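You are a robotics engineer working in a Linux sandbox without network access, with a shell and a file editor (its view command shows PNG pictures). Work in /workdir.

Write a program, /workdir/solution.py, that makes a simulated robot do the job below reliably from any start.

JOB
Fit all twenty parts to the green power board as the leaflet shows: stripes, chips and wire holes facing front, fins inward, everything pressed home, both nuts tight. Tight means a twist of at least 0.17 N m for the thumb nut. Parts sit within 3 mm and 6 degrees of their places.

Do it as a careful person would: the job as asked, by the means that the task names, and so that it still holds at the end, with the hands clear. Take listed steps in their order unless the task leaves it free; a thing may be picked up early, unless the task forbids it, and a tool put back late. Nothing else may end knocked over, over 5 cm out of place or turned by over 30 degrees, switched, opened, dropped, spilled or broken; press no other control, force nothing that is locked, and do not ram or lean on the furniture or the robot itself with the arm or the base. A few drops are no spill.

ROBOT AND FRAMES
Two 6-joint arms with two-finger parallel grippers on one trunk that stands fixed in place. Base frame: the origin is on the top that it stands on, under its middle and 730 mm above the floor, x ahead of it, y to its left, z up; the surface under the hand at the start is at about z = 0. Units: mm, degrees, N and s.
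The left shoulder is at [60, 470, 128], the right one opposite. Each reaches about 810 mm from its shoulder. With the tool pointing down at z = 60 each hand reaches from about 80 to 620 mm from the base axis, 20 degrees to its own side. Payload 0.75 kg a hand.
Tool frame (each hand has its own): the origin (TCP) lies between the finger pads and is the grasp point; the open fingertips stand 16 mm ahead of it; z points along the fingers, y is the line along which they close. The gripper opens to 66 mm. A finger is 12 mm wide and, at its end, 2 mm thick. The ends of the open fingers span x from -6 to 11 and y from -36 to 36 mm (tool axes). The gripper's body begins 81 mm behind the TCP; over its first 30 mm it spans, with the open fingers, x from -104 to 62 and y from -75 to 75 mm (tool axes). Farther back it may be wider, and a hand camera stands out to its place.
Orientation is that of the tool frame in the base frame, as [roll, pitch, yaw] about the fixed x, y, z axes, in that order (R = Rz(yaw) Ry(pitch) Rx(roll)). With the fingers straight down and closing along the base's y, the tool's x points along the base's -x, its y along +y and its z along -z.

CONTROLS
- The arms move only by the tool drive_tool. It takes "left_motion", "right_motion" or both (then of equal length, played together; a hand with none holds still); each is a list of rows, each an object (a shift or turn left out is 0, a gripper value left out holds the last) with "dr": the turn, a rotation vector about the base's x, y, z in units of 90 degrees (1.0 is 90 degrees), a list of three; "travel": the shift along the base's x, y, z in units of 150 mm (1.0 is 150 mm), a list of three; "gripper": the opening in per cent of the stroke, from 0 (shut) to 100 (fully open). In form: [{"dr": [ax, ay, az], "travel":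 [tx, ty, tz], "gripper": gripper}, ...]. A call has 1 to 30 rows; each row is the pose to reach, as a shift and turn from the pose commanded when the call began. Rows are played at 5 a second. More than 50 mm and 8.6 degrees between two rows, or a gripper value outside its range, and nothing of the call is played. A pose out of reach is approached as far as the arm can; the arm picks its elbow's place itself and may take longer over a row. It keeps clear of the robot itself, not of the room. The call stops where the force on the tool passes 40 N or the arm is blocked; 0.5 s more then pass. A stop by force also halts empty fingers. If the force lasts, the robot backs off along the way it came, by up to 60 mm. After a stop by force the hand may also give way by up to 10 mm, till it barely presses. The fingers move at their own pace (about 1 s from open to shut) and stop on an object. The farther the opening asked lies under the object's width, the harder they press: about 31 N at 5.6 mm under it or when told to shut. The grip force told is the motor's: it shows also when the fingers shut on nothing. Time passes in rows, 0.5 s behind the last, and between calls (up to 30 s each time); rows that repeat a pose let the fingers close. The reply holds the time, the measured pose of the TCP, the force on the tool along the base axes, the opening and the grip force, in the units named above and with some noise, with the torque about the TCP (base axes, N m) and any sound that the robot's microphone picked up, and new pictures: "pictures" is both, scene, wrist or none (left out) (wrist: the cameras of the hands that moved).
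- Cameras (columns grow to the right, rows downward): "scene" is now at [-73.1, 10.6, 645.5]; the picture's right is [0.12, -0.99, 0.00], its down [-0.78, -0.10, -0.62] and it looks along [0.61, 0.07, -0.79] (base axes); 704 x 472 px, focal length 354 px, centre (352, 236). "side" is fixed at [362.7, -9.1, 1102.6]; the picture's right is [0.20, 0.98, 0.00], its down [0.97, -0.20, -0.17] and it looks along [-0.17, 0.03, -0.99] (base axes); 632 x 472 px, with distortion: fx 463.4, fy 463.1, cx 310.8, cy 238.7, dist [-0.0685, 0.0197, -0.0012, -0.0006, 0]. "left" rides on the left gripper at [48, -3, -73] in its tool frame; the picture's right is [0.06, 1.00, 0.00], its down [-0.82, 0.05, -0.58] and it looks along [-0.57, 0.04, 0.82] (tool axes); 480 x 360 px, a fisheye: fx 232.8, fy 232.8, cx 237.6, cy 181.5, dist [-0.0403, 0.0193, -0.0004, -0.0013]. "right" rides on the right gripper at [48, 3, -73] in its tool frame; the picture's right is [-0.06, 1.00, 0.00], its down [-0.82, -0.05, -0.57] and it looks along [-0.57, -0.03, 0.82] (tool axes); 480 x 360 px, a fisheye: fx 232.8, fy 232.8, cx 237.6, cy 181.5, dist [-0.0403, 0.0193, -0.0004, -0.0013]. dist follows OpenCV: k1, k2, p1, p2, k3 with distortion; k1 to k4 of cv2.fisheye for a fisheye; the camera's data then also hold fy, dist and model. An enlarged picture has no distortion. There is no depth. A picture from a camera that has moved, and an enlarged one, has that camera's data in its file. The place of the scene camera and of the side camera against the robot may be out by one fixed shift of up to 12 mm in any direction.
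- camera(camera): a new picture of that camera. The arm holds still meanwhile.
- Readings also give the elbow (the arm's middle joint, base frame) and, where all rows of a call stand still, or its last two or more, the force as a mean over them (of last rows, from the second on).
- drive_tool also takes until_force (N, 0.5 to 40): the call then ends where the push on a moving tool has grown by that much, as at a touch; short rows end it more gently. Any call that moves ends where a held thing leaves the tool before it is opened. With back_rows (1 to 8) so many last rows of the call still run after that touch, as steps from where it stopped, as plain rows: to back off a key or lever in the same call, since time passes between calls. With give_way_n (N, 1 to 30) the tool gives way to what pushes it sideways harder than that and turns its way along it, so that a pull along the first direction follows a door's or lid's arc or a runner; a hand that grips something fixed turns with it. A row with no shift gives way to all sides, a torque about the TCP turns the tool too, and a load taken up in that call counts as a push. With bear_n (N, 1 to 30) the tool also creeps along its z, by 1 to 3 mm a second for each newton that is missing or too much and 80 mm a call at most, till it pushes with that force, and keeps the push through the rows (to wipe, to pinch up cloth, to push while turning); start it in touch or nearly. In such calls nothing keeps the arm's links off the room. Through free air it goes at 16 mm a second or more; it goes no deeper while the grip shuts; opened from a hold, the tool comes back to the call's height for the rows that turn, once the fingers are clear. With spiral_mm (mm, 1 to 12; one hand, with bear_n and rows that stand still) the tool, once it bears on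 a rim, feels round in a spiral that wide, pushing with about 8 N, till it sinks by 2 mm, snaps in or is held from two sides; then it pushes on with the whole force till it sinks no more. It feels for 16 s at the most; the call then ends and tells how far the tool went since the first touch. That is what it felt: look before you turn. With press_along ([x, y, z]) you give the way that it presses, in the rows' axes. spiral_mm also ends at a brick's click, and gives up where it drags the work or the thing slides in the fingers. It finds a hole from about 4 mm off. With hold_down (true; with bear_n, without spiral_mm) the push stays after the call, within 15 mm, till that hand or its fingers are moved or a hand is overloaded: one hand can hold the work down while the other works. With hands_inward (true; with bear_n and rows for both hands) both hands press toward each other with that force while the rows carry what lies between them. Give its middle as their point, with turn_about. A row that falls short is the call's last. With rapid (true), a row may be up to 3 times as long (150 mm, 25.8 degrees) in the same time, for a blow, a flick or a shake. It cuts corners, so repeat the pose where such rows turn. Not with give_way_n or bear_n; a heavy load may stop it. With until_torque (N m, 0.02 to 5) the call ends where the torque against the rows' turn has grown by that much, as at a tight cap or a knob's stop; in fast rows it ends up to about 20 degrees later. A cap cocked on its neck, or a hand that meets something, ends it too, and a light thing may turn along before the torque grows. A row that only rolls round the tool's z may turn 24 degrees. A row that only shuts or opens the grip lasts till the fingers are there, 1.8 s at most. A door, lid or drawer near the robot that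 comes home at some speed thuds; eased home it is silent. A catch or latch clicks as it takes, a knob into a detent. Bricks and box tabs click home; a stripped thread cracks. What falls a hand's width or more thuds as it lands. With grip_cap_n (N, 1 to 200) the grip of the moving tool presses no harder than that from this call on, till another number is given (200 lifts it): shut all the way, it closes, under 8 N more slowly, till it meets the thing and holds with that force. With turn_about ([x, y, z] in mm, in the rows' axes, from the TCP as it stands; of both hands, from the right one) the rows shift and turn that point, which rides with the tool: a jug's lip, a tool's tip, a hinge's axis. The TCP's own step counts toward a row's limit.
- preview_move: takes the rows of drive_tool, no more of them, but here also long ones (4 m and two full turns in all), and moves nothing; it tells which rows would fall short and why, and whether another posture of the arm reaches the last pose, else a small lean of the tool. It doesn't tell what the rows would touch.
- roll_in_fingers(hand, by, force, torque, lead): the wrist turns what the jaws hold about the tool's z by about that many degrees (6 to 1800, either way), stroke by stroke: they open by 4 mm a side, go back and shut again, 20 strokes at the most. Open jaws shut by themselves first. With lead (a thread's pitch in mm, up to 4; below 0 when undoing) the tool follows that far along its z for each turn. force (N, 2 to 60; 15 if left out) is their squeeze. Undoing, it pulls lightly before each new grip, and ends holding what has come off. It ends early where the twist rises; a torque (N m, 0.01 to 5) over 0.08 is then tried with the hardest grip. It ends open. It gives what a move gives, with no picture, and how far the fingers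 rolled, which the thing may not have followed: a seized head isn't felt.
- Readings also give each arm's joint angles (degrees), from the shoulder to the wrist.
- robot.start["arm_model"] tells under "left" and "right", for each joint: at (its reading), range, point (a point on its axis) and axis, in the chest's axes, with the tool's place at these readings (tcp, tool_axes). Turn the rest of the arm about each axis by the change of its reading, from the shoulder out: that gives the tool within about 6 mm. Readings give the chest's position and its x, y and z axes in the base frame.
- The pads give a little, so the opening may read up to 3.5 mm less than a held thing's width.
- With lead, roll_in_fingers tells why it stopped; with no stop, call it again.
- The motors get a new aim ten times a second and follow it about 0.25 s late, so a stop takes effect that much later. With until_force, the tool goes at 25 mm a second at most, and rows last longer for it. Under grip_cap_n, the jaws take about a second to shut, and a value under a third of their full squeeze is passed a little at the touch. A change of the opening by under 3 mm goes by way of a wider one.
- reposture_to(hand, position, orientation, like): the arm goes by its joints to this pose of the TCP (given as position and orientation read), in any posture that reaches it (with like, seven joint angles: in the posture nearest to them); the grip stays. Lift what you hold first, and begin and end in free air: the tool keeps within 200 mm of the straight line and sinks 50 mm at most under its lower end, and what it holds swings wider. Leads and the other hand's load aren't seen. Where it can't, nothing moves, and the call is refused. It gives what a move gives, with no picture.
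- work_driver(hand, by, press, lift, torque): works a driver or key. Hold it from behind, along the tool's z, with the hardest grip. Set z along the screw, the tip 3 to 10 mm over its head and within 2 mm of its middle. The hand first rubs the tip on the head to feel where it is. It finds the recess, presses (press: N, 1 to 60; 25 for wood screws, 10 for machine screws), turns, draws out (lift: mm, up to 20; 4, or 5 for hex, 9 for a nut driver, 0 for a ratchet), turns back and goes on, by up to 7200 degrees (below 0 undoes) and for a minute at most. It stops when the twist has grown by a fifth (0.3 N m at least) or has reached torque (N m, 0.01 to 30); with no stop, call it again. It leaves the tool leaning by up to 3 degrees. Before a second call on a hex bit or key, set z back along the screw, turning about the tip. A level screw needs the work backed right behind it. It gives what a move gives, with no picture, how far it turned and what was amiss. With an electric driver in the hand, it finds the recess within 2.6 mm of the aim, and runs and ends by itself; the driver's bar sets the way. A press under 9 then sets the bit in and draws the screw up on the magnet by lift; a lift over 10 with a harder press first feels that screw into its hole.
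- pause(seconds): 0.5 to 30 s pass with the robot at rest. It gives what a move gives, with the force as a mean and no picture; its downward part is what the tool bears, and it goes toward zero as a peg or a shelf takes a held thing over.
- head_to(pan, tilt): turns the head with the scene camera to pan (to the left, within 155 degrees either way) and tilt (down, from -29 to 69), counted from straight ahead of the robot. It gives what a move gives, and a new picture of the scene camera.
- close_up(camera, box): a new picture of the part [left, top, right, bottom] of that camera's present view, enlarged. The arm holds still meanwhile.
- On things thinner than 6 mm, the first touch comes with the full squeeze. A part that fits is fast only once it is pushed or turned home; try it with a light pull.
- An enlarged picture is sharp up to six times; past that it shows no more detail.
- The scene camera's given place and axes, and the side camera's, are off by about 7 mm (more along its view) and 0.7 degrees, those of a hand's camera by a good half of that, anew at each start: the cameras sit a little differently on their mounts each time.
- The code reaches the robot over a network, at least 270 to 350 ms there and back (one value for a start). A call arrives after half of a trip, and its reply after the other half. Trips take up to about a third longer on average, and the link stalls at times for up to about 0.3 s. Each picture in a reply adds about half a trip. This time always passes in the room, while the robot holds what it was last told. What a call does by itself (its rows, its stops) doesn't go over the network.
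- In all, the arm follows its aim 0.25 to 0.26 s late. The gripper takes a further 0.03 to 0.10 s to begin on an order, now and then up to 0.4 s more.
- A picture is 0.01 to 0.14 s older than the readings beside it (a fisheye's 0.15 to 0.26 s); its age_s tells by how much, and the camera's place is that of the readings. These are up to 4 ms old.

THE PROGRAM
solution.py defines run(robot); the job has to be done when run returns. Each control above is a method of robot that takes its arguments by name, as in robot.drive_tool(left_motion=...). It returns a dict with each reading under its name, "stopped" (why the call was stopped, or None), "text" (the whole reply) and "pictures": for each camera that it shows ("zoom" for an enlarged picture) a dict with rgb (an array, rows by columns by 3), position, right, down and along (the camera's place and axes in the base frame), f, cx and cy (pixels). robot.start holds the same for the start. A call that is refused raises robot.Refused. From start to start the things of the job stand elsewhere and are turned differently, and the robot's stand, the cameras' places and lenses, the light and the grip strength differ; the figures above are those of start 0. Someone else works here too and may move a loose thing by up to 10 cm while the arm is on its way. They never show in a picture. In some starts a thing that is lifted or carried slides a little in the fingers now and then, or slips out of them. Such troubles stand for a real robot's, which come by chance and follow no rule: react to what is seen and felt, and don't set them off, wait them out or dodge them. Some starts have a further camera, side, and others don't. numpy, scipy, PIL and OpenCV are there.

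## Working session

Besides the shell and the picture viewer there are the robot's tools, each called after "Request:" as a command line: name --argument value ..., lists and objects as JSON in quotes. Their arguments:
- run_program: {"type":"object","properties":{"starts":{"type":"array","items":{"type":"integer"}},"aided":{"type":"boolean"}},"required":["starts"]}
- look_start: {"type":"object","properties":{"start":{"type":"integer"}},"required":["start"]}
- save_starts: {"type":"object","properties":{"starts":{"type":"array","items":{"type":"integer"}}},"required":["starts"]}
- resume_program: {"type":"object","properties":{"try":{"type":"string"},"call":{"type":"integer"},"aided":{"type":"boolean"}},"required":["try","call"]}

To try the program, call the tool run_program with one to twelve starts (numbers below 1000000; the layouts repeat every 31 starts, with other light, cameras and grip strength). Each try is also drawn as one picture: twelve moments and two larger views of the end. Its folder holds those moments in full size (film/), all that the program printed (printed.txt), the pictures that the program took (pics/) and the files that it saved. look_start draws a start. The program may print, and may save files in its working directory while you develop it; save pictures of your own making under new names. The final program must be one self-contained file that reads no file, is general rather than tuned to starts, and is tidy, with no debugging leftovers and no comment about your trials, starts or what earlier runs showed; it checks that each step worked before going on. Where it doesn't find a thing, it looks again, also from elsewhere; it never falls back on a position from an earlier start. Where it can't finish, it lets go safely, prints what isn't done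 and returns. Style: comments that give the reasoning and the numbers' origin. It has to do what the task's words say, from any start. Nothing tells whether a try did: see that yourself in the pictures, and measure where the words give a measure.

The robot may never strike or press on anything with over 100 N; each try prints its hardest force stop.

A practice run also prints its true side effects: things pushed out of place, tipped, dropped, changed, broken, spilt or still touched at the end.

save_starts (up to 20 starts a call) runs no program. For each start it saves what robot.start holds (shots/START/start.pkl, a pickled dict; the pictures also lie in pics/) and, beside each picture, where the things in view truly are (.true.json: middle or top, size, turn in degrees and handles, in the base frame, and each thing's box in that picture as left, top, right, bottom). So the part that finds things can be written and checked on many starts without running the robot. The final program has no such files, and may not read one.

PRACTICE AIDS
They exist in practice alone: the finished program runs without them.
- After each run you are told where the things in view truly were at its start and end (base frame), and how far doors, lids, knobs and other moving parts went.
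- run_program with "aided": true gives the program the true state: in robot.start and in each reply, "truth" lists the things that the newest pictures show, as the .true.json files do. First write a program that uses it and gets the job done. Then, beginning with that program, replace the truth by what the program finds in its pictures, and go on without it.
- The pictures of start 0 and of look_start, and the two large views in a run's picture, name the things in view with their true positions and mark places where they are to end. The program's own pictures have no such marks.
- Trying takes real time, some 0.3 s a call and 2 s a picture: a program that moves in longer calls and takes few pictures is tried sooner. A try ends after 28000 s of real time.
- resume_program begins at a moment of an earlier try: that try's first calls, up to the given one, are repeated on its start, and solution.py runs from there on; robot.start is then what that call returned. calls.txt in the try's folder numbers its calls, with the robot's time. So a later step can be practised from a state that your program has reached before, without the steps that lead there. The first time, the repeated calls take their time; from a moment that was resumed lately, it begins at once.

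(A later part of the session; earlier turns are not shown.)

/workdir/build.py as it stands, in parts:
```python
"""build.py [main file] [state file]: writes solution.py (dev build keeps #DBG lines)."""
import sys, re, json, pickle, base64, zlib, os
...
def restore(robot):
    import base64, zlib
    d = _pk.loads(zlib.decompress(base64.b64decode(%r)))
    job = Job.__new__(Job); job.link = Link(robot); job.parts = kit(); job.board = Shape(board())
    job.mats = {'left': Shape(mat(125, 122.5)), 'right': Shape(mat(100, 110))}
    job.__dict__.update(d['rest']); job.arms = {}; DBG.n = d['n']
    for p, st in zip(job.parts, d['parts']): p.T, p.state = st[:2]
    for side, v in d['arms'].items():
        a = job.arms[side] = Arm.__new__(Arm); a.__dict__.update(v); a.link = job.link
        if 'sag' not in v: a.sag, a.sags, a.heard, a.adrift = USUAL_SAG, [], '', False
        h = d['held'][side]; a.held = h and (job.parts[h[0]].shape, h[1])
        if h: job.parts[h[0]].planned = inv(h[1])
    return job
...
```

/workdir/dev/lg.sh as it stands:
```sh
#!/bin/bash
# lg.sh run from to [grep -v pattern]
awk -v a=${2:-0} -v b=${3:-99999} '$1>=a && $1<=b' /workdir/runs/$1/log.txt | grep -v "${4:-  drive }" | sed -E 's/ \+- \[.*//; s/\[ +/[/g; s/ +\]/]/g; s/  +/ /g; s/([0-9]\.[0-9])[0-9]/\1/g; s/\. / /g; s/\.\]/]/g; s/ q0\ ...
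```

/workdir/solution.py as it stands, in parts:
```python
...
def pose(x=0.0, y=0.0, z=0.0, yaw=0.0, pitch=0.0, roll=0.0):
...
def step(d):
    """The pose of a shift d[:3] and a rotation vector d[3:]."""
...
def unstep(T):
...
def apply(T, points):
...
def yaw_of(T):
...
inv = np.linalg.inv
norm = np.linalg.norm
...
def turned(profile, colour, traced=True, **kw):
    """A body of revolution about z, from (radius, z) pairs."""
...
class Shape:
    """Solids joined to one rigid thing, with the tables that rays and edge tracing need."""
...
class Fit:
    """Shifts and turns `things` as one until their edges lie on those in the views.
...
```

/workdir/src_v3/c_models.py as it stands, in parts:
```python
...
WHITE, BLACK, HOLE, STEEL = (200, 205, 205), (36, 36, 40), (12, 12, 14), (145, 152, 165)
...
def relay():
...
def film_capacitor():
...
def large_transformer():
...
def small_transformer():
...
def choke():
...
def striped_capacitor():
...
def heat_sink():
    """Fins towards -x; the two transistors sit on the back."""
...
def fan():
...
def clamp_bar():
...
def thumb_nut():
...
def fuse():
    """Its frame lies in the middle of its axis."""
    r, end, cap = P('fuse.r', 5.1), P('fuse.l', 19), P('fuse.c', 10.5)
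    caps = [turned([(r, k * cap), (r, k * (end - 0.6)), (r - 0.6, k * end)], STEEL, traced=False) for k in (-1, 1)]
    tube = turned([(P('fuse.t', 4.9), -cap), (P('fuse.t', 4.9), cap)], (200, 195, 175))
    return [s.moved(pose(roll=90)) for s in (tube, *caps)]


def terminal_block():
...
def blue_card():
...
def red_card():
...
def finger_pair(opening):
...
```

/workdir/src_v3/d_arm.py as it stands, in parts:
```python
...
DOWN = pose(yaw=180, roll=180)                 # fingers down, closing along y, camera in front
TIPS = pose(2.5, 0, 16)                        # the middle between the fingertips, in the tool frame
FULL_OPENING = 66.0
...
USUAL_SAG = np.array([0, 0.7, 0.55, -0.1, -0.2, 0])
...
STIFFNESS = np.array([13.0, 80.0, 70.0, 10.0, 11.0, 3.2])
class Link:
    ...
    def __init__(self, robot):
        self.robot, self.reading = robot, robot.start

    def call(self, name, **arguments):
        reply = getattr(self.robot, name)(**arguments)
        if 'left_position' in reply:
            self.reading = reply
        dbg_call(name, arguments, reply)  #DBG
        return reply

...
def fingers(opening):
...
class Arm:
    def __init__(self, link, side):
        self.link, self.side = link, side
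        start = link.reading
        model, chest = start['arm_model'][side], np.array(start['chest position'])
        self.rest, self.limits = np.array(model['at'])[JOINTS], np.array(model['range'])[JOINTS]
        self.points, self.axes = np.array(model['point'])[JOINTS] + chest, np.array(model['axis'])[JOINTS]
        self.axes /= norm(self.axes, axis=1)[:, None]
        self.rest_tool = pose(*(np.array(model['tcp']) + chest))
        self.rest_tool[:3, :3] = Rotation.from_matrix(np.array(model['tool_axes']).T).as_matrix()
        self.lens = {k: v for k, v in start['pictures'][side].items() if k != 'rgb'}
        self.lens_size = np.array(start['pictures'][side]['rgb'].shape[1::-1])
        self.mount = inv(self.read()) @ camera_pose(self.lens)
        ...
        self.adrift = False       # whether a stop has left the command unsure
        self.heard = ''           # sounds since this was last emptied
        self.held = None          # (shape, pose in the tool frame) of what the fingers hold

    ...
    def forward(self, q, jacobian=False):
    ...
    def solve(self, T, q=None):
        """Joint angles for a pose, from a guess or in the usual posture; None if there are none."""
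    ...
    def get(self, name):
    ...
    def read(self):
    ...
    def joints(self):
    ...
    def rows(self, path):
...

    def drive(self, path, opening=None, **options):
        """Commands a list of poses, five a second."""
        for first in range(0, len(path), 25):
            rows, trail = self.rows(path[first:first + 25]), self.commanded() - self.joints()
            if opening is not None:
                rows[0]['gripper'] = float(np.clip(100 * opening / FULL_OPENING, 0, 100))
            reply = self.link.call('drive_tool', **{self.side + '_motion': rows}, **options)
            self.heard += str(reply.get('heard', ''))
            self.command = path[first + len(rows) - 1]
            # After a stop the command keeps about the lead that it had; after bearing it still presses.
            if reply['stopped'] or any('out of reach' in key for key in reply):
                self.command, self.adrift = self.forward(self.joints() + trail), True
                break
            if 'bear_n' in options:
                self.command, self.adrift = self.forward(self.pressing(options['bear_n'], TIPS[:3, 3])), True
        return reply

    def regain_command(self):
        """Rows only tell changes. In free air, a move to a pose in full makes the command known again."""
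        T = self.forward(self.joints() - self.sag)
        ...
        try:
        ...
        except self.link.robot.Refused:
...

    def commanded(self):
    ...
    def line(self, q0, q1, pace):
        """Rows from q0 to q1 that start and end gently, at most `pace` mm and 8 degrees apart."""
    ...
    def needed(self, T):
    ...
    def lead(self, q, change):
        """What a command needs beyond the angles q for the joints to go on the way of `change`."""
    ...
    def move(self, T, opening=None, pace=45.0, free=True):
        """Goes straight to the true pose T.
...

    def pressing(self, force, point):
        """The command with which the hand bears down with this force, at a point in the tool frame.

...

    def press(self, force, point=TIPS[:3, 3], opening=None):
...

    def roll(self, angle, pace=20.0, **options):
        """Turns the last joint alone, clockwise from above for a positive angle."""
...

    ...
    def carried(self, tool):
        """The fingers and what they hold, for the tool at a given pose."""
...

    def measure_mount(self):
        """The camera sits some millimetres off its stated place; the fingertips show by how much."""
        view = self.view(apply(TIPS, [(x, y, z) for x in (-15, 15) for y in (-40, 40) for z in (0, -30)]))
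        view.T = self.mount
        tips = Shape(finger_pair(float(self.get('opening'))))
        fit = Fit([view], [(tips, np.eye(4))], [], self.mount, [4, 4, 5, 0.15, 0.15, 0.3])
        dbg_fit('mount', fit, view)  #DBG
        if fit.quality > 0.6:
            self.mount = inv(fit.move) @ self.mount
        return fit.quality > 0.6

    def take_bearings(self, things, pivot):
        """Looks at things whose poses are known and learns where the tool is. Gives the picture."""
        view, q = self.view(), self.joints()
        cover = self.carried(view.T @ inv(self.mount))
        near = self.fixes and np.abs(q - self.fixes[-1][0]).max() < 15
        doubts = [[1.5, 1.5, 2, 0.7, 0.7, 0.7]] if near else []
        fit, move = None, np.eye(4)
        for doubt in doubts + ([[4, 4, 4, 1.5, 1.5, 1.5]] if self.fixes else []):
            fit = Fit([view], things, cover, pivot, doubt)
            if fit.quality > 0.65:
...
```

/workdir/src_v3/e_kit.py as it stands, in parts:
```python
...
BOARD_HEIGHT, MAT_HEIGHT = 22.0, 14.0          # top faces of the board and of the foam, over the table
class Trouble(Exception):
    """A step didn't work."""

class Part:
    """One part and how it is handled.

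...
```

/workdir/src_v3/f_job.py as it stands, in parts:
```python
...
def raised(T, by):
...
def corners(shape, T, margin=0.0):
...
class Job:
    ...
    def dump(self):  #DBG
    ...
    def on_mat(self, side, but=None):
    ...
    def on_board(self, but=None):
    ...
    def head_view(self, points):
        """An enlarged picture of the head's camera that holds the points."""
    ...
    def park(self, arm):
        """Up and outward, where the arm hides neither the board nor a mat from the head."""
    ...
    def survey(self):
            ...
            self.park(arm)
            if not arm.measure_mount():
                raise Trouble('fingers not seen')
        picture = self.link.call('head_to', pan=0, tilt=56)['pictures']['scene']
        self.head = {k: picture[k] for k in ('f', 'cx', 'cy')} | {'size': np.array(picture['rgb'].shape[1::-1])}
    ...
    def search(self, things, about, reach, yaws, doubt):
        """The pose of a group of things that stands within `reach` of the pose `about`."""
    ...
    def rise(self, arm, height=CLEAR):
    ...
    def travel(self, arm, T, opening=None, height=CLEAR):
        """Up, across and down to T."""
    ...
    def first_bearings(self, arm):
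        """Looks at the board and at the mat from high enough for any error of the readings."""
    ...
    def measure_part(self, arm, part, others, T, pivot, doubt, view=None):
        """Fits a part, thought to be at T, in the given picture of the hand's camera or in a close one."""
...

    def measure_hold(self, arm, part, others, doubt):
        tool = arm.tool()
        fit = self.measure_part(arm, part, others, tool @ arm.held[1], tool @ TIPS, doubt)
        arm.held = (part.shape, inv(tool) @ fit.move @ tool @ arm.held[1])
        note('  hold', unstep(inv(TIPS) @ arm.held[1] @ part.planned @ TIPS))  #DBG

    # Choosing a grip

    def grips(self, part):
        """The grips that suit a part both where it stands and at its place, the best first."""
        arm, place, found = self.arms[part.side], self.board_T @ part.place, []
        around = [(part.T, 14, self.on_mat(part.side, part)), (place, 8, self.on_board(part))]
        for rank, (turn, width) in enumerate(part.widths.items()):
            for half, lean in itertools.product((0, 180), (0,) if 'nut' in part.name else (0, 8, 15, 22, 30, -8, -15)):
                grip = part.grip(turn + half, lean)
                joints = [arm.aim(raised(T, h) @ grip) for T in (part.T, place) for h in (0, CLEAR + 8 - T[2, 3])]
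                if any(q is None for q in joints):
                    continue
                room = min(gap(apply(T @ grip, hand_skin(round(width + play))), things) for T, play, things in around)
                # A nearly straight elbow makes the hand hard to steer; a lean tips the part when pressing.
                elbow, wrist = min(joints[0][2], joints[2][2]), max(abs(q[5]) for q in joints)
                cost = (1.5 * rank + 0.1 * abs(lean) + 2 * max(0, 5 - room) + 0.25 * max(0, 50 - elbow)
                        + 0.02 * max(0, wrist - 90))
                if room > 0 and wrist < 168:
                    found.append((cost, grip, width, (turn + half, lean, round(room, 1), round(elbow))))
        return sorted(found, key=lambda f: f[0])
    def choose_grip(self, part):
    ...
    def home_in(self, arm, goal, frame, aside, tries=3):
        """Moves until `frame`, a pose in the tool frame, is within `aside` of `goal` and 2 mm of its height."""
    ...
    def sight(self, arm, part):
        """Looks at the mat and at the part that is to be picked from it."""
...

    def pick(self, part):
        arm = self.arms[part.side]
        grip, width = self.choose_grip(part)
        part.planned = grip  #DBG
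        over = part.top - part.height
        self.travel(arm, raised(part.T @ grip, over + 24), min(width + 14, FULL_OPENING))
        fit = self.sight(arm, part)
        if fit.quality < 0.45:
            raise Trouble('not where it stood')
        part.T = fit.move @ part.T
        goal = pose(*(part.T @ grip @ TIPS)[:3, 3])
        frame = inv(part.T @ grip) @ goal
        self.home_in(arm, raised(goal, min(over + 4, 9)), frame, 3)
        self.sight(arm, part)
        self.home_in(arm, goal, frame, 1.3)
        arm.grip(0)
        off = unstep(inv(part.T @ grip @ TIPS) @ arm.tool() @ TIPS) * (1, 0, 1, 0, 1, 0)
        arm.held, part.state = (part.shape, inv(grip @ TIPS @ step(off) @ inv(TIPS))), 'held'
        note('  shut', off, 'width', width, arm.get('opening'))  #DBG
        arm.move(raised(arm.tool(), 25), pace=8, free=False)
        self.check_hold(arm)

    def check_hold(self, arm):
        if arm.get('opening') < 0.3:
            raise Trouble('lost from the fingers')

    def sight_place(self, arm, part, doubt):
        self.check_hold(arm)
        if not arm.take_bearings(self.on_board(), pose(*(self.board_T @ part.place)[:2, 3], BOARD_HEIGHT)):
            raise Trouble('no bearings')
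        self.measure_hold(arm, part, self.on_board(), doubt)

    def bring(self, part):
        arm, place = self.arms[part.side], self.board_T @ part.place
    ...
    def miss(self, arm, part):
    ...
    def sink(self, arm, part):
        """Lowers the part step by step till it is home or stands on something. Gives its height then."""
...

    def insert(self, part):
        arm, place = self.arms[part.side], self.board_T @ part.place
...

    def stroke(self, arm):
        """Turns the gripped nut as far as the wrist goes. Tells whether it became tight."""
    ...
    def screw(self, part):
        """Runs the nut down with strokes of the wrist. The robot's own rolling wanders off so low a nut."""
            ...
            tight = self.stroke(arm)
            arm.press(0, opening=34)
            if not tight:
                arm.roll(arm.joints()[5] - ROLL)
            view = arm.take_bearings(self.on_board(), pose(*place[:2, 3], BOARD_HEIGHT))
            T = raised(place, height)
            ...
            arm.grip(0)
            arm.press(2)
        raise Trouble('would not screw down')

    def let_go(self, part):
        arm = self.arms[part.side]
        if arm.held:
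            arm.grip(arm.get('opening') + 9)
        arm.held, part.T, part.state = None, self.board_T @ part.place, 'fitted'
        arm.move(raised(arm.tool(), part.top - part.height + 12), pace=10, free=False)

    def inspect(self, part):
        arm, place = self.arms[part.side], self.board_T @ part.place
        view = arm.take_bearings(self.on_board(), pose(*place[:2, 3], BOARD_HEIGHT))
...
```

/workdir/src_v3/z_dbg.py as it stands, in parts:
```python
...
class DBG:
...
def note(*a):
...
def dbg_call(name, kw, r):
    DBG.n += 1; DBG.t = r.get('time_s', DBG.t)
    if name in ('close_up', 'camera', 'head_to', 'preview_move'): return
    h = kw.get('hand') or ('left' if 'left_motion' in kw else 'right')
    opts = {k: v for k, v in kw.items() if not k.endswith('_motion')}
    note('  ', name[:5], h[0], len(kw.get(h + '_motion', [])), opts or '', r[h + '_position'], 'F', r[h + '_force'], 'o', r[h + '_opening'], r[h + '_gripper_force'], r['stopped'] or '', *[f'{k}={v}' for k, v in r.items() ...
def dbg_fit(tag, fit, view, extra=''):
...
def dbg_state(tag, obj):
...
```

View /workdir/tmp/m.png

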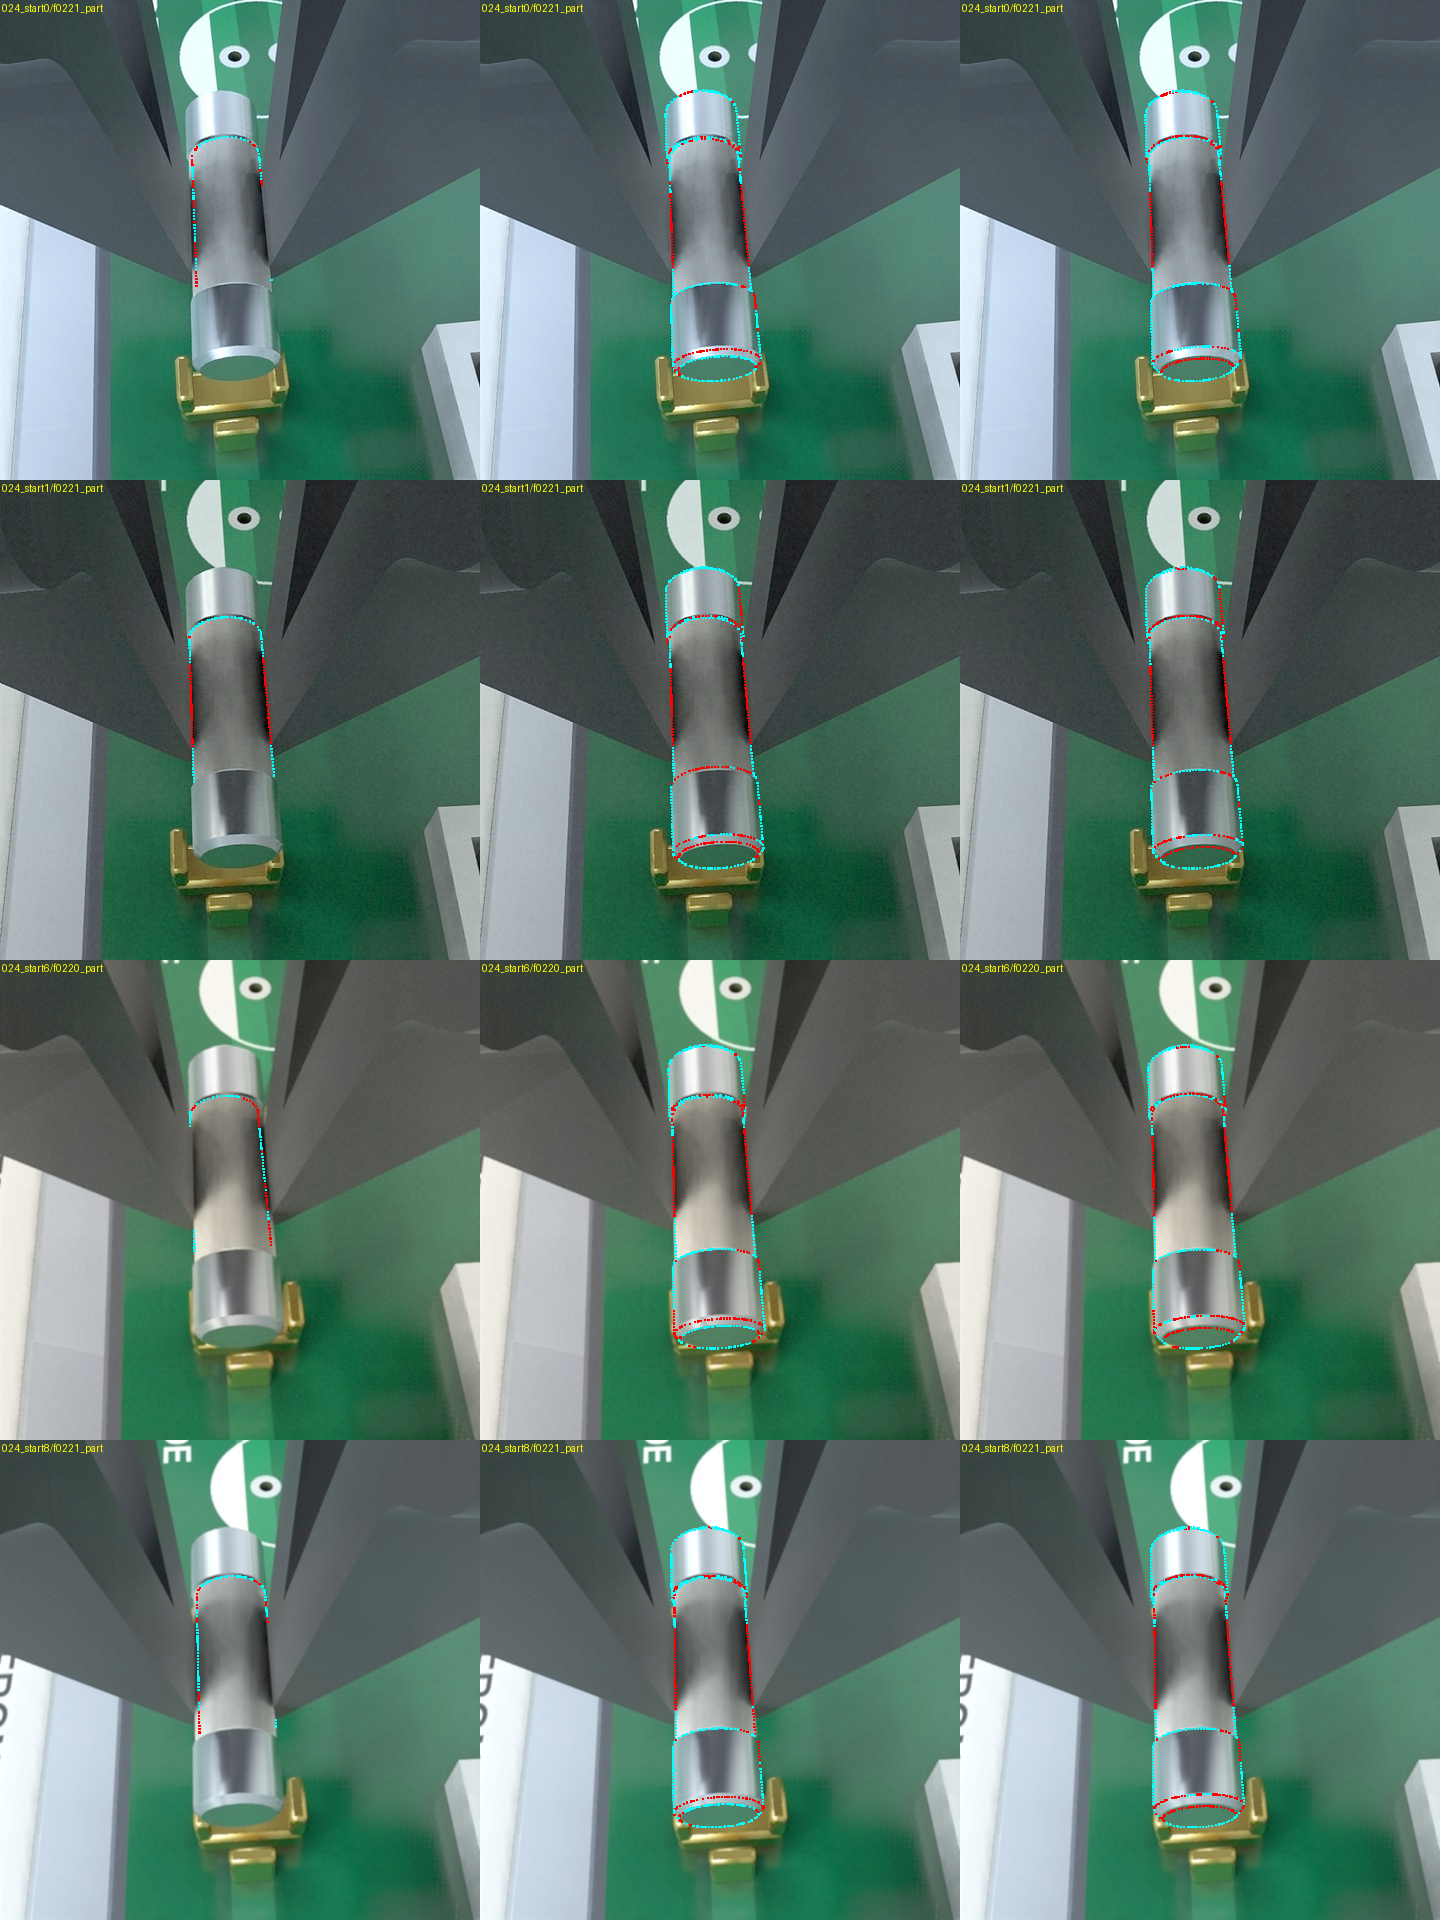

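```bash
cd /workdir; a=$(grep "GRIP blue" runs/024_start2/log.txt | head -1 | cut -d' ' -f1); W=170 dev/lg.sh 024_start2 $a $((a+16)) "XXX"; echo; for s in 0 1 3 4 5 6 7 8 9 10 11; do grep -A60 "GRIP blue" runs/024_start$s/log.txt | grep -A2 " shut " | head -3 | sed -E 's/  +/ /g; s/sag.*//' | cut -c1-110 | tr '\n' '|'; echo; done | sed -E 's/[0-9]+ [0-9]+s//g' | cut -c1-230
```

```text
805 1293s fit bearings q.8 454 [-0.0 -0.1 0.2 -0.0 0.0 0.0] [-0.0 -0.1 0.2 -0.0 0.0 0.0]
805 1293s fit part q.9 113 [0.0 -0.8 0.2 1.0 -1.1 0.2] 
805 1293s RESULT red card q.9 [0.0 -0.8 0.2 1.0 -1.1 0.2]
805 1293s GRIP blue card (90, 0, np.float64(19.6), 86)
806 1295s drive r 3 [258.3, -71.4, 133.6] F [0.1, 1.0, -4.3] o 13.0 0.1 
806 1295s moved [-0.8 0.7 0.4 -0.1 -0.0 -0.1] sag [-0.1 1.5 0.6 -0.0 -0.0 0.2] 
807 1298s drive r 7 [264.8, -229.0, 125.9] F [4.8, 5.5, 0.5] o 16.0 0.0 
807 1298s moved [0.8 -2 -4.0 0.3 0.5 0.0] sag [-0.0 0.7 0.4 -0.0 -0.1 0] far
808 1299s drive r 3 [265.3, -232.1, 89.9] F [0.4, -0.4, 2.8] o 16.0 0.0 
808 1299s moved [-1.9 -2.8 -2.3 0.2 0.5 -0.3] sag [-0.3 1.0 0.4 -0.0 -0.0 -0.1] 
809 1299s fit bearings q.9 254 [-3.0 -0.9 -0.3 -0.5 -0.9 -0.5] [-3.0 -0.9 -0.3 -0.5 -0.9 -0.5]
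809 1299s fit part q.7 100 [-0 -0.3 -0.0 0.0 -0.0 -0.2] 
810 1302s drive r 4 [259.1, -231.1, 64.6] F [0.5, 0.4, 3.1] o 16.0 0.0 
810 1302s moved [-0.4 -0.4 -1.2 0.4 0.4 -0.1] sag [-0.4 1.2 0.2 0.0 0.1 -0.2] 
811 1302s fit bearings q.9 278 [-0.0 -0.3 -1.1 -0.0 0.1 -0.0] [-0.0 -0.3 -1.1 -0.0 0.1 -0.0]
811 1302s fit part q.8 142 [0.1 -0.1 -0.0 0 -0.1 0.1] 
812 1304s drive r 2 [258.8, -231.3, 55.3] F [1.2, 0.7, 3.4] o 16.0 0.1 
812 1304s moved [-0.2 -0.0 -0.4 0.1 -0.0 -0.0] sag [-0.4 1.2 0.2 0.1 0.0 -0.2] 
813 1305s drive r 1 [258.5, -231.1, 55.1] F [0.6, -0.7, 5.9] o 1.0 33.2 
813 1305s shut [0.1 0 0.6 0 0.1 -0] width 1.7 1.0
814 1307s drive r 6 [257.8, -231.3, 76.1] F [0.5, 0.5, -10.0] o 0.8 32.9 
814 1307s moved [-0.5 0.6 -3.8 0.3 0.4 0.1] sag [-0.4 1.2 0.2 0.1 0.0 -0.2] 
815 1309s drive r 6 [256.3, -232.2, 149.1] F [0.3, -0.1, -9.2] o 0.8 33.0 
815 1309s moved [-1.3 2.0 -4.0 0.3 0.5 -0.0] sag [-0.3 1.3 0.5 0.0 0.0 -0.1] 
816 1312s drive r 7 [294.7, -78.0, 144.3] F [-5.3, -9.4, -5.3] o 1.0 33.2 
816 1312s moved [-2.2 -1.2 -4.4 0.3 0.6 -1.1] sag [-0.0 1.3 0.4 -0.0 -0.0 0.0] far
817 1313s drive r 4 [294.2, -68.7, 126.0] F [0.0, 5.2, 23.4] o 0.8 32.9 
817 1313s moved [6.1 -1.1 21.2 -1.3 -2.4 0.2] sag [0.0 1.0 0.1 -0.0 0.1 -0.0] 
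818 1313s fit bearings q.1 248 [1.4 4.0 6.3 -2.1 -1.2 0.2] [42.8 43.6 6.3 -2.1 -1.2 0.2]
818 1313s TROUBLE blue card no bearings
821 1318s drive r 4 [295.0, -71.7, 141.0] F [0.5, 1.1, -8.7] o 1.0 33.4 
821 1318s moved [-2.9 -0.2 -12.8 0.8 1.0 0.0] sag [-0.0 1.3 0.4 0.0 -0.1 -0.1] 

 shut [-0.43 0. 0.88 -0. -0.27 -0. ] width 1.7 0.9| drive r 6 [292.4, -213.1, 77.3] F [0.0, -1.0, -5.3] o 0.9 30.7 | moved [-1.66 0.97 -2.99 -0. 0.33 0.16] |
 shut [-0.08 -0. 0.24 0. -0.22 -0. ] width 1.7 0.7| drive r 6 [365.4, -176.4, 81.1] F [-0.1, 0.6, -4.6] o 0.7 33.1 | moved [-0.63 0.64 -1.68 0.09 0.08 -0.01] |
 shut [-0.42 0. 1.88 -0. -0.13 -0. ] width 1.7 4.2| drive r 6 [387.8, -185.3, 79.0] F [-0.2, 0.3, -5.3] o 4.2 26.5 | moved [-0.38 0.37 -2.36 0.26 0.07 -0.07] |
 shut [-0.44 0. 1.68 -0. 0. 0. ] width 1.7 4.1| drive r 6 [309.5, -202.8, 75.6] F [0.4, -0.5, -5.5] o 3.9 32.9 | moved [-0.52 1.36 -2.72 0.4 0.23 0.12] |
 shut [-0.65 0. 0.9 -0. -0.53 -0. ] width 1.7 1.0| drive r 6 [394.7, -196.6, 76.6] F [-0.7, -0.3, -5.3] o 0.7 32.8 | moved [-0.36 0.7 -2.64 0.36 0.07 0.03] |
 shut [ 1.21 0. 0.58 0. 0.24 -0. ] width 1.7 1.0| drive r 6 [344.2, -250.5, 77.5] F [-0.6, -0.1, -4.2] o 1.0 33.2 | moved [-0.63 0.92 -2.51 0.35 0.19 0.21] |
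 shut [ 0.91 0. 1.3 -0. 0.18 -0. ] width 1.7 3.8| drive r 6 [295.2, -222.7, 78.6] F [-0.5, 0.2, -4.7] o 3.8 33.2 | moved [-1.13 0.89 -2.27 0.14 0.29 -0.02] |
 shut [-0.08 0. 0.08 0. -0.23 0. ] width 1.7 1.0| drive r 6 [328.4, -263.6, 78.7] F [-0.6, -0.2, -4.9] o 1.0 31.1 | moved [-0.04 1.05 -1.13 -0.03 -0.1 -0.03] |
 shut [ 0.04 0. 2.54 -0. 0.12 -0. ] width 1.7 4.1| drive r 6 [325.5, -249.8, 77.0] F [-1.0, 0.1, -5.3] o 3.8 32.9 | moved [-1.79 0.1 -3.41 0.05 0.4 -0.11] |
 shut [-0.02 0. 0.03 -0. 0.05 0. ] width 1.7 0.7| drive r 6 [244.5, -166.0, 79.7] F [-0.3, 0.7, -5.3] o 0.7 32.9 | moved [-1.06 -0.03 -1.15 0.21 0.62 0.15] |
 shut [ 0.73 0. 1.27 -0. 0.08 -0. ] width 1.7 4.0| drive r 6 [282.0, -251.2, 76.4] F [0.2, 0.1, -4.9] o 4.0 27.6 | moved [ 0.54 0.83 -2.07 0.21 0.73 0.1 ] |
```

```bash
cd /workdir; cat > dev/qual.py <<'E'
import sys,re,glob
import numpy as np
run=sys.argv[1]; rows={}
for d in glob.glob(f'/workdir/runs/{run}_start*'):
    name='';prev='';held=False
    for l in open(d+'/log.txt'):
        m=re.search(r'GRIP ([a-z ]*)',l)
        if m: name=m.group(1).strip().replace('left ','').replace('right ','').replace('rear ','').replace('front ',''); held=False
        if ' shut ' in l: held=True
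        m=re.search(r'fit (part|bearings) q([\d.]+) (\d+)',prev)
        if m and name:
            k='bear' if m.group(1)=='bearings' else 'hold' if '  hold ' in l else 'result' if 'RESULT' in l else 'nut' if held else 'mat'
            if k=='bear': k='bearB' if held else 'bearM'
            rows.setdefault(name,{}).setdefault(k,[]).append((float(m.group(2)),int(m.group(3))))
        prev=l
for n,r in rows.items():
    print(f'{n:18s}',' | '.join('%s %.2f %.2f %.2f n%d'%(k,*np.percentile([x[0] for x in r[k]],[3,15,50]),np.percentile([x[1] for x in r[k]],5)) for k in ('bearM','mat','bearB','hold','result') if k in r))
E
python dev/qual.py 024
```

```text
relay              bearM 0.85 0.88 0.91 n512 | mat 0.91 0.94 0.97 n53 | bearB 0.90 0.97 0.97 n599 | hold 0.86 0.88 0.92 n143 | result 0.52 0.87 0.91 n53
small transformer  bearM 0.84 0.85 0.88 n428 | mat 0.85 0.86 0.90 n130 | bearB 0.88 0.90 0.93 n492 | hold 0.81 0.84 0.87 n361 | result 0.86 0.88 0.90 n123
film capacitor     bearM 0.85 0.87 0.90 n345 | mat 0.88 0.90 0.95 n59 | bearB 0.92 0.93 0.95 n701 | hold 0.86 0.89 0.93 n183 | result 0.93 0.93 0.97 n65
terminal block     bearM 0.86 0.87 0.89 n537 | mat 0.87 0.89 0.92 n80 | bearB 0.90 0.92 0.94 n436 | hold 0.74 0.76 0.82 n346 | result 0.98 0.98 1.00 n73
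fuse               bearM 0.93 0.93 0.96 n255 | mat 0.85 0.87 1.00 n20 | bearB 0.83 0.88 0.92 n522 | hold 0.42 0.44 0.50 n61 | result 0.92 0.95 1.00 n18
ring choke         bearM 0.88 0.89 0.90 n453 | mat 0.86 0.89 0.92 n150 | bearB 0.80 0.82 0.85 n535 | hold 0.75 0.80 0.83 n383 | result 0.80 0.82 0.85 n135
large transformer  bearM 0.84 0.85 0.87 n473 | mat 0.84 0.86 0.90 n237 | bearB 0.79 0.82 0.86 n480 | hold 0.81 0.82 0.84 n415 | result 0.85 0.86 0.87 n228
fan                bearM 0.91 0.93 0.94 n327 | mat 0.96 0.97 0.99 n54 | bearB 0.90 0.91 0.93 n526 | hold 0.63 0.77 0.92 n124 | result 0.90 0.93 0.96 n55
heat sink          bearM 0.91 0.93 0.95 n552 | mat 0.91 0.93 0.95 n206 | bearB 0.79 0.82 0.88 n428 | hold 0.73 0.79 0.86 n261 | result 0.90 0.95 0.96 n203
clamp bar          bearM 1.00 1.00 1.00 n257 | mat 0.99 1.00 1.00 n123 | bearB 0.81 0.84 0.87 n428 | hold 0.91 0.95 0.98 n244 | result 0.93 0.94 0.97 n127
thumb nut          bearM 0.84 0.86 0.89 n323 | mat 0.94 0.99 1.00 n55 | bearB 0.74 0.79 0.84 n348 | hold 0.68 0.74 0.78 n123 | result 0.84 0.86 0.94 n55
striped capacitor  bearM 0.85 0.88 0.92 n207 | mat 0.79 0.81 0.86 n92 | bearB 0.76 0.79 0.83 n177 | hold 0.62 0.73 0.78 n285 | result 0.32 0.87 0.95 n81
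red card           bearM 0.89 0.91 0.94 n277 | mat 0.85 0.90 0.96 n98 | bearB 0.83 0.87 0.89 n373 | hold 0.71 0.75 0.81 n158 | result 0.92 0.94 0.97 n99
blue card          bearM 0.89 0.91 0.95 n268 | mat 0.78 0.82 0.90 n104 | bearB 0.79 0.81 0.84 n402 | hold 0.62 0.67 0.77 n167 | result 0.83 0.88 0.91 n96
```

```bash
cd /workdir; python - <<'E'
import re
def sub(f,a,b,n=1):
    s=open(f).read(); assert s.count(a)>=1,(f,a); open(f,'w').write(s.replace(a,b) if n==0 else s.replace(a,b,n))
A='src/d_arm.py'
sub(A,"""        self.robot, self.reading = robot, robot.start
""","""        self.robot, self.reading = robot, robot.start
        self.heard = ''           # sounds since this was last emptied
""")
sub(A,"""            self.reading = reply
        dbg_call""","""            self.reading = reply
        self.heard += str(reply.get('heard', ''))
        dbg_call""")
sub(A,"""        self.heard = ''           # sounds since this was last emptied
        self.held = None ""","""        self.held = None """)
s=open(A).read()
a=s.index("    def drive(self"); b=s.index("    def regain_command")
s=s[:a]+'''    def drive(self, path, opening=None, **options):
        """Commands a list of poses, five a second."""
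        for first in range(0, len(path), 25):
            rows = self.rows(path[first:first + 25])
            if opening is not None:
                rows[0]['gripper'] = float(np.clip(100 * opening / FULL_OPENING, 0, 100))
            reply = self.link.call('drive_tool', **{self.side + '_motion': rows}, **options)
            self.command = path[first + len(rows) - 1]
            # A stop leaves the arm slack where it is; a search that ran out leaves it pulling sideways.
            if reply['stopped'] or 'spiral_mm' in options or any('out of reach' in key for key in reply):
                self.command, self.adrift = self.forward(self.joints() - self.sag), True
                if not reply['stopped']:
                    self.regain_command()
                break
        return reply

'''+s[b:]
s=s.replace("Rows only tell changes. In free air, a move to a pose in full makes the command known again.","Rows only tell changes. A move to a pose given in full makes the command known again.")
a=s.index("    def pressing(self"); b=s.index("    def roll(self")
s=s[:a]+'''    def press(self, T, force, point):
        """Bears down, at a point in the tool frame, on what holds the tool at the true pose T.

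        Each joint is bent by just what that force asks of it, so that nothing is pushed sideways.
        """
        q = self.needed(T)
        tool, jacobian = self.forward(q, True)
        lever = apply(tool, point) - tool[:3, 3]
        sinking = -(jacobian[2] + np.radians(np.cross(jacobian[3:].T, lever)[:, 2]))
        downward = np.linalg.solve(jacobian, [0, 0, -3, 0, 0, 0])
        path = self.line(self.commanded(), q + self.lead(q, downward) + force * sinking / STIFFNESS, 5)
        return self.drive(path + path[-1:] * 2)

    def slacken(self, opening=None):
        """Takes the command back to where the arm is."""
        path = self.line(self.commanded(), self.joints() - self.sag, 8)
        return self.drive(path + path[-1:] * (1 if opening is None else 2), opening)

'''+s[b:]
a=s.index("    def measure_mount"); b=s.index("    def take_bearings")
s=s[:a]+'''    def measure_mount(self):
        """The camera sits some millimetres off its stated place; the fingertips show by how much.

        A look at another opening has to bear the result out.
        """
        for count, opening in enumerate((40, 26, 48, 32)):
            self.grip(opening)
            view = self.view(apply(TIPS, [(x, y, z) for x in (-15, 15) for y in (-40, 40) for z in (0, -30)]))
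            view.T = self.mount
            tips = Shape(finger_pair(float(self.get('opening'))))
            fit = Fit([view], [(tips, np.eye(4))], [], self.mount, [4, 4, 5, 0.15, 0.15, 0.3])
            dbg_fit('mount', fit, view)  #DBG
            if fit.quality > 0.6:
                agrees = count and norm(fit.step[:3]) < 1.5
                self.mount = self.mount @ step(-fit.step / 2) if agrees else inv(fit.move) @ self.mount
                if agrees:
                    return
        raise Trouble('the fingers are not seen')

'''+s[b:]
open(A,'w').write(s)

C='src/c_models.py'
sub(C,"caps = [turned([(r, k * cap), (r, k * (end - 0.6)), (r - 0.6, k * end)], STEEL, traced=False) for k in (-1, 1)]",
      "caps = [turned([(r, k * cap), (r, k * (end - 0.9)), (r - 0.9, k * end)], STEEL) for k in (-1, 1)]")

K='src/e_kit.py'
s=open(K).read()
a=s.index("class Part:")
s=s[:a]+'''def pinch(width, turn, z, x=0.0):
    """A width between the fingers and where it is: the middle, with y the line along which they close."""
    return width, pose(x, 0, z, turn)


def grip_at(frame, lean):
    """The tool's pose for a pinch. Leaning towards its camera, the hand reaches farther."""
    return frame @ pose(pitch=-lean) @ DOWN @ inv(TIPS)


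class Part:
    """One part and how it is handled.

    side     the arm that handles it, which is also its mat's side
    rest     its pose on its mat, as the kit is packed
    place    its pose on the board
    pinches  where it is held for fitting, the best first; low, since it can pivot between the fingers
    travel   how far it goes down from the first touch to its place
    snaps    whether it is heard to snap in
    stop     how far over its place it comes to rest when pressed: a nut is screwed down the rest
    """

    def __init__(self, name, solids, side, rest, place, pinches, travel=6.0, snaps=False, stop=0.0):
        self.name, self.shape, self.side, self.rest, self.place = name, Shape(solids), side, rest, place
        self.pinches, self.travel, self.snaps, self.stop = pinches, travel, snaps, stop
        self.top = self.shape.points[:, 2].max()
        self.T, self.state = None, 'loose'


def kit():
    film = [pinch(32, 0, 9), pinch(15, 90, 9)]
    nut = [pinch(23, turn, 6) for turn in (135, 90, 0, 45)]
    cap = [pinch(30, turn, 12) for turn in (90, 60, 120, 30, 150, 0)]
    card = [pinch(5, 90, 20, x=-1.6)]          # on the chip
    caps = [(-95.3, 0, -11), (-31.4, 180, 31), (32.3, 90, 73), (96.1, 0, 115)]
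    return [
        Part('relay', relay(), 'right', pose(-78, -81), pose(28, -109), [pinch(30, 0, 8), pinch(20, 90, 8)]),
        Part('small transformer', small_transformer(), 'right', pose(-12, -84.5), pose(-12, -16),
             [pinch(27, 0, 11), pinch(24, 90, 11)]),
        Part('right film capacitor', film_capacitor(), 'left', pose(-37, 25.5), pose(-22, 42), film),
        Part('left film capacitor', film_capacitor(), 'left', pose(-37, 94.6), pose(-22, 100), film),
        Part('terminal block', terminal_block(), 'right', pose(-78, -4), pose(-80, -118, 10),
             [pinch(24, 0, 5), pinch(14, 90, 5)], 8, True),
        Part('fuse', fuse(), 'right', pose(-78, 77, 12), pose(-82, -64, 9.2), [pinch(9.6, 90, -4)], 7, True),
        Part('ring choke', choke(), 'right', pose(66, -52, yaw=-90), pose(74, -109), [pinch(18, 90, 10)]),
        Part('large transformer', large_transformer(), 'right', pose(66, 36), pose(62, -36), [pinch(41.5, 90, 21)]),
        Part('fan', fan(), 'left', pose(93, -71, yaw=-90), pose(50, 125), [pinch(50, 90, 24), pinch(15, 0, 28)], 17.5),
        Part('rear heat sink', heat_sink(), 'left', pose(21.2, 65.5), pose(74, 60), [pinch(24, 90, 24)]),
        Part('front heat sink', heat_sink(), 'left', pose(21.2, -65.5), pose(26, 60, yaw=180), [pinch(24, 90, 24)]),
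        Part('clamp bar', clamp_bar(), 'left', pose(93, 50), pose(50, 60, 42), [pinch(40, 90, 2.5)], 20.5),
        Part('right thumb nut', thumb_nut(), 'left', pose(-37, -99), pose(50, 30, 51), nut, 11.5, stop=4.5),
        Part('left thumb nut', thumb_nut(), 'left', pose(-37, -39), pose(50, 90, 51), nut, 11.5, stop=4.5),
        *[Part(f'striped capacitor {k + 1}', striped_capacitor(), 'left', pose(-98, y, yaw=yaw), pose(-70, to), cap, 6.5, True)
          for k, (y, yaw, to) in enumerate(caps)],
        Part('red card', red_card(), 'right', pose(-14, -12.2, yaw=180), pose(-47, -94, 10), card, 8, True),
        Part('blue card', blue_card(), 'right', pose(-10.4, 72.2), pose(-14, -100, 10), card, 8, True),
    ]
'''
open(K,'w').write(s)

J='src/f_job.py'
sub(J,"""            if not arm.measure_mount():
                raise Trouble('fingers not seen')
""","""            arm.measure_mount()
""")
s=open(J).read()
a=s.index("    def measure_hold("); b=s.index("    # Choosing a grip")
s=s[:a]+'''    def measure_hold(self, arm, part, others, doubt):
        """Finds how the part sits in the fingers. It may have slid, or pivoted between them."""
        tool = arm.tool()
        T = tool @ arm.held[1]
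        view = arm.view(apply(inv(tool), corners(part.shape, T, 6)))
        for doubt in (doubt, [2.5, 1, 5, 2, 6, 2], [3, 1, 6, 2, 16, 2]):
            fit = self.measure_part(arm, part, others, T, tool @ TIPS, doubt, view)
            if fit.quality > 0.55:
                arm.held = (part.shape, inv(tool) @ fit.move @ T)
                note('  hold', unstep(inv(TIPS) @ arm.held[1] @ part.planned @ TIPS))  #DBG
                return
        raise Trouble('it is not seen in the fingers')

    def sits(self, arm, part):
        """Whether the hand's camera shows the part at its place. Its holes leave it little play but in height."""
        place = self.board_T @ raised(part.place, part.stop if arm.held else 0)
        view = arm.take_bearings(self.on_board(part), pose(*place[:2, 3], BOARD_HEIGHT))
        if not view:
            raise Trouble('no bearings')
        fit = self.measure_part(arm, part, self.on_board(part), place, place, [0.5, 0.5, 2, 2, 2, 2], view)
        note('  SITS' if arm.held else 'RESULT', part.name, 'q%.2f' % fit.quality, fit.step)  #DBG
        return fit.quality > 0.55 and norm(fit.step[:2]) < 2 and fit.step[2] < 2.3 and norm(fit.step[3:]) < 5

'''+s[b:]
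s=s.replace("""        for rank, (turn, width) in enumerate(part.widths.items()):
            for half, lean in itertools.product((0, 180), (0,) if 'nut' in part.name else (0, 8, 15, 22, 30, -8, -15)):
                grip = part.grip(turn + half, lean)""","""        for rank, (width, frame) in enumerate(part.pinches):
            for half, lean in itertools.product((0, 180), (0,) if part.stop else (0, 8, 15, 22, 30, -8, -15, -22, -30)):
                grip = grip_at(frame @ pose(yaw=half), lean)""")
s=s.replace("(turn + half, lean, round(room, 1), round(elbow))","(round(yaw_of(frame)) + half, lean, round(float(room), 1), round(elbow))")
a=s.index("    def pick(self"); b=s.index("    def check_hold")
s=s[:a]+'''    def pick(self, part):
        arm = self.arms[part.side]
        grip, width = self.choose_grip(part)
        part.planned = grip  #DBG
        over, opening = part.top - (grip @ TIPS)[2, 3], min(width + 14, FULL_OPENING)
        self.travel(arm, raised(part.T @ grip, over + 24), opening)
        fit = self.sight(arm, part)
        if fit.quality < 0.55:
            raise Trouble('not where it stood')
        part.T = fit.move @ part.T
        goal = pose(*(part.T @ grip @ TIPS)[:3, 3])
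        frame = inv(part.T @ grip) @ goal
        self.home_in(arm, raised(goal, over + 4 if over > 20 else 9), frame, 3)
        self.sight(arm, part)
        self.home_in(arm, goal, frame, 1.3)
        arm.grip(0)
        gripped = arm.tool()
        off = unstep(inv(part.T @ grip @ TIPS) @ gripped @ TIPS) * (1, 0, 1, 0, 1, 0)
        arm.held, part.state = (part.shape, inv(grip @ TIPS @ step(off) @ inv(TIPS))), 'held'
        note('  shut', off, 'width', width, arm.get('opening'))  #DBG
        arm.move(raised(gripped, 25), pace=8, free=False)
        self.check_hold(arm)
        # The mats are light: a part that binds in its hole takes its mat along.
        view = arm.view()
        fit = Fit([view], self.on_mat(part.side), arm.carried(arm.tool()), pose(*part.T[:3, 3]), [1.5, 1.5, 2, 0.7, 0.7, 0.7])
        dbg_fit('stayed', fit, view)  #DBG
        if fit.quality < 0.5 or norm(fit.step[:3]) > 8 or norm(fit.step[3:]) > 3.5:
            arm.move(gripped, pace=8, free=False)
            arm.grip(opening)
            arm.held, part.state = None, 'loose'
            raise Trouble('its mat came along')

'''+s[b:]
a=s.index("    def insert(self"); b=s.index("    def stroke")
s=s[:a]+'''    def snapped(self):
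        """A part snaps as it goes home, and pops if it is pulled out again."""
        return self.link.heard.rfind('snap') > self.link.heard.rfind('pop')

    def press_home(self, arm, part):
        """Presses a part that has found its holes. A clip takes 12 to 15 N, other parts next to nothing."""
        home = raised(arm.tool(), min(0, part.stop - self.miss(arm, part)[2]))
        for force in (12, 18, 25) if part.snaps else (6, 14):
            if not self.snapped():
                arm.press(home, force, arm.held[1][:3, 3])
                note('    pressed', force, self.miss(arm, part), arm.get('mean force'), self.link.heard)  #DBG
            if self.snapped() or not part.snaps:
                arm.slacken()
                if self.snapped() or self.sits(arm, part):
                    return True
        return False

    def insert(self, part):
        arm, place = self.arms[part.side], self.board_T @ part.place
        self.link.heard = ''
        for spiral in (3, 4, 5, 4):
            self.home_in(arm, raised(place, part.travel + 8), arm.held[1], 2)
            self.sight_place(arm, part, [0.7, 0.5, 1.5, 1, 1.5, 1])
            self.home_in(arm, raised(place, part.travel + 4), arm.held[1], 0.8, 4)
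            if self.sink(arm, part) > part.travel - 2.5 and not self.snapped():
                arm.drive([arm.command] * 3, bear_n=15 if part.snaps else 9, spiral_mm=spiral, press_along=[0, 0, -1])
                note('    SPIRAL', self.miss(arm, part))  #DBG
                if not self.snapped() and part.stop + 4 < self.miss(arm, part)[2] < part.travel - 2:
                    self.sink(arm, part)
            self.check_hold(arm)
            if (self.snapped() or self.miss(arm, part)[2] < part.travel - 1.5) and self.press_home(arm, part):
                return
            note('    RETRY')  #DBG
            arm.move(raised(arm.tool(), part.travel + 12 - self.miss(arm, part)[2]), pace=6, free=False)
            self.sight_place(arm, part, [1.5, 0.8, 3, 1.5, 3, 1.5])
        raise Trouble('would not go in')

'''+s[b:]
s=s.replace("arm.press(0, opening=34)","arm.slacken(opening=34)").replace("            arm.press(2)\n","            arm.slacken()\n")
a=s.index("    def let_go")
s=s[:a]+'''    def let_go(self, part):
        arm, part.T = self.arms[part.side], self.board_T @ part.place
        if arm.held:
            arm.grip(min(arm.get('opening') + 9, FULL_OPENING))
        arm.held, part.state = None, 'fitted'
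        arm.move(raised(arm.tool(), part.T[2, 3] + part.top + 12 - (arm.tool() @ TIPS)[2, 3]), pace=10, free=False)
        if not self.sits(arm, part):
            raise Trouble('it does not sit right')
'''
open(J,'w').write(s)
sub('build.py',"a.sag, a.sags, a.heard, a.adrift = USUAL_SAG, [], '', False","a.sag, a.sags, a.adrift = USUAL_SAG, [], False")
sub('src/z_dbg.py',"    if name in ('close_up', 'camera', 'head_to', 'preview_move'): return","    if name in ('close_up', 'camera', 'head_to', 'preview_move'):\n        if r.get('heard'): note('   heard', r['heard'])\n        return")
E
cat > exp/full.py <<'E'
def snapshots(job):
    for arm in job.arms.values(): job.park(arm)
    for T in (job.mat_T['left'], job.board_T, job.mat_T['right']):
        v = job.head_view(apply(pose(*T[:2, 3]), [(x, y, 0) for x in (-190, 190) for y in (-200, 200)]))
        _pk.dump(dict(T=v.T, f=v.f, centre=v.centre, traces=[], borne=None, rgb=cv2.imencode('.png', v.raw[..., ::-1])[1]), open(f'f{DBG.n:04d}_head.pkl', 'wb'))
    dbg_state('head', job)


def run(robot):
    job = Job(robot)
    job.survey()
    snapshots(job)
    seen, side = set(), None
    for k, part in enumerate(job.parts):
        arm = job.arms[part.side]
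        if side and side != part.side:
            job.park(job.arms[side])
        side = part.side
        dbg_state(f'before{k}', job)
        for attempt in range(3):
            try:
                if side not in seen:
                    job.first_bearings(arm); seen.add(side)
                job.pick(part)
                job.bring(part)
                job.insert(part)
                if part.stop:
                    job.screw(part)
                job.let_go(part)
            except Trouble as e:
                note('TROUBLE', part.name, e); print('TROUBLE', DBG.n, part.name, e)
                if 'came along' in str(e): continue
                job.link.call('camera', camera=side)
                job.rise(arm)
                if arm.get('opening') > 0.3 and arm.get('gripper_force') > 5:
                    arm.move(pose(170, 60 if side == 'left' else -60, 130) @ DOWN); arm.move(pose(170, 60 if side == 'left' else -60, 50) @ DOWN); arm.grip(60)
                arm.held = None
                if part.state != 'fitted': part.state = 'lost'
                snapshots(job)
            break
    snapshots(job)
E
python build.py exp/full.py; python - <<'E'
import re
s=open('/workdir/solution.py').read()
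print(len(s.splitlines()), 'part.height' in s, 'part.push' in s, 'arm.heard' in s, 'pressing(' in s, 'part.grip(' in s)
E
python -m pyflakes solution.py 2>/dev/null | head
```

```text
1411 False False False False False
```

```bash
cd /workdir; python - <<'E'
def sub(f,a,b):
    s=open(f).read(); assert s.count(a)==1,(f,a); open(f,'w').write(s.replace(a,b))
J='src/f_job.py'
sub(J,"raised(goal, over + 4 if over > 20 else 9)","raised(goal, 9)")
sub(J,"view = arm.take_bearings(self.on_board(part), pose(*place[:2, 3], BOARD_HEIGHT))","view = arm.take_bearings(self.on_board(), pose(*place[:2, 3], BOARD_HEIGHT))")
E
python build.py exp/full.py
```

```text
(no output)
```

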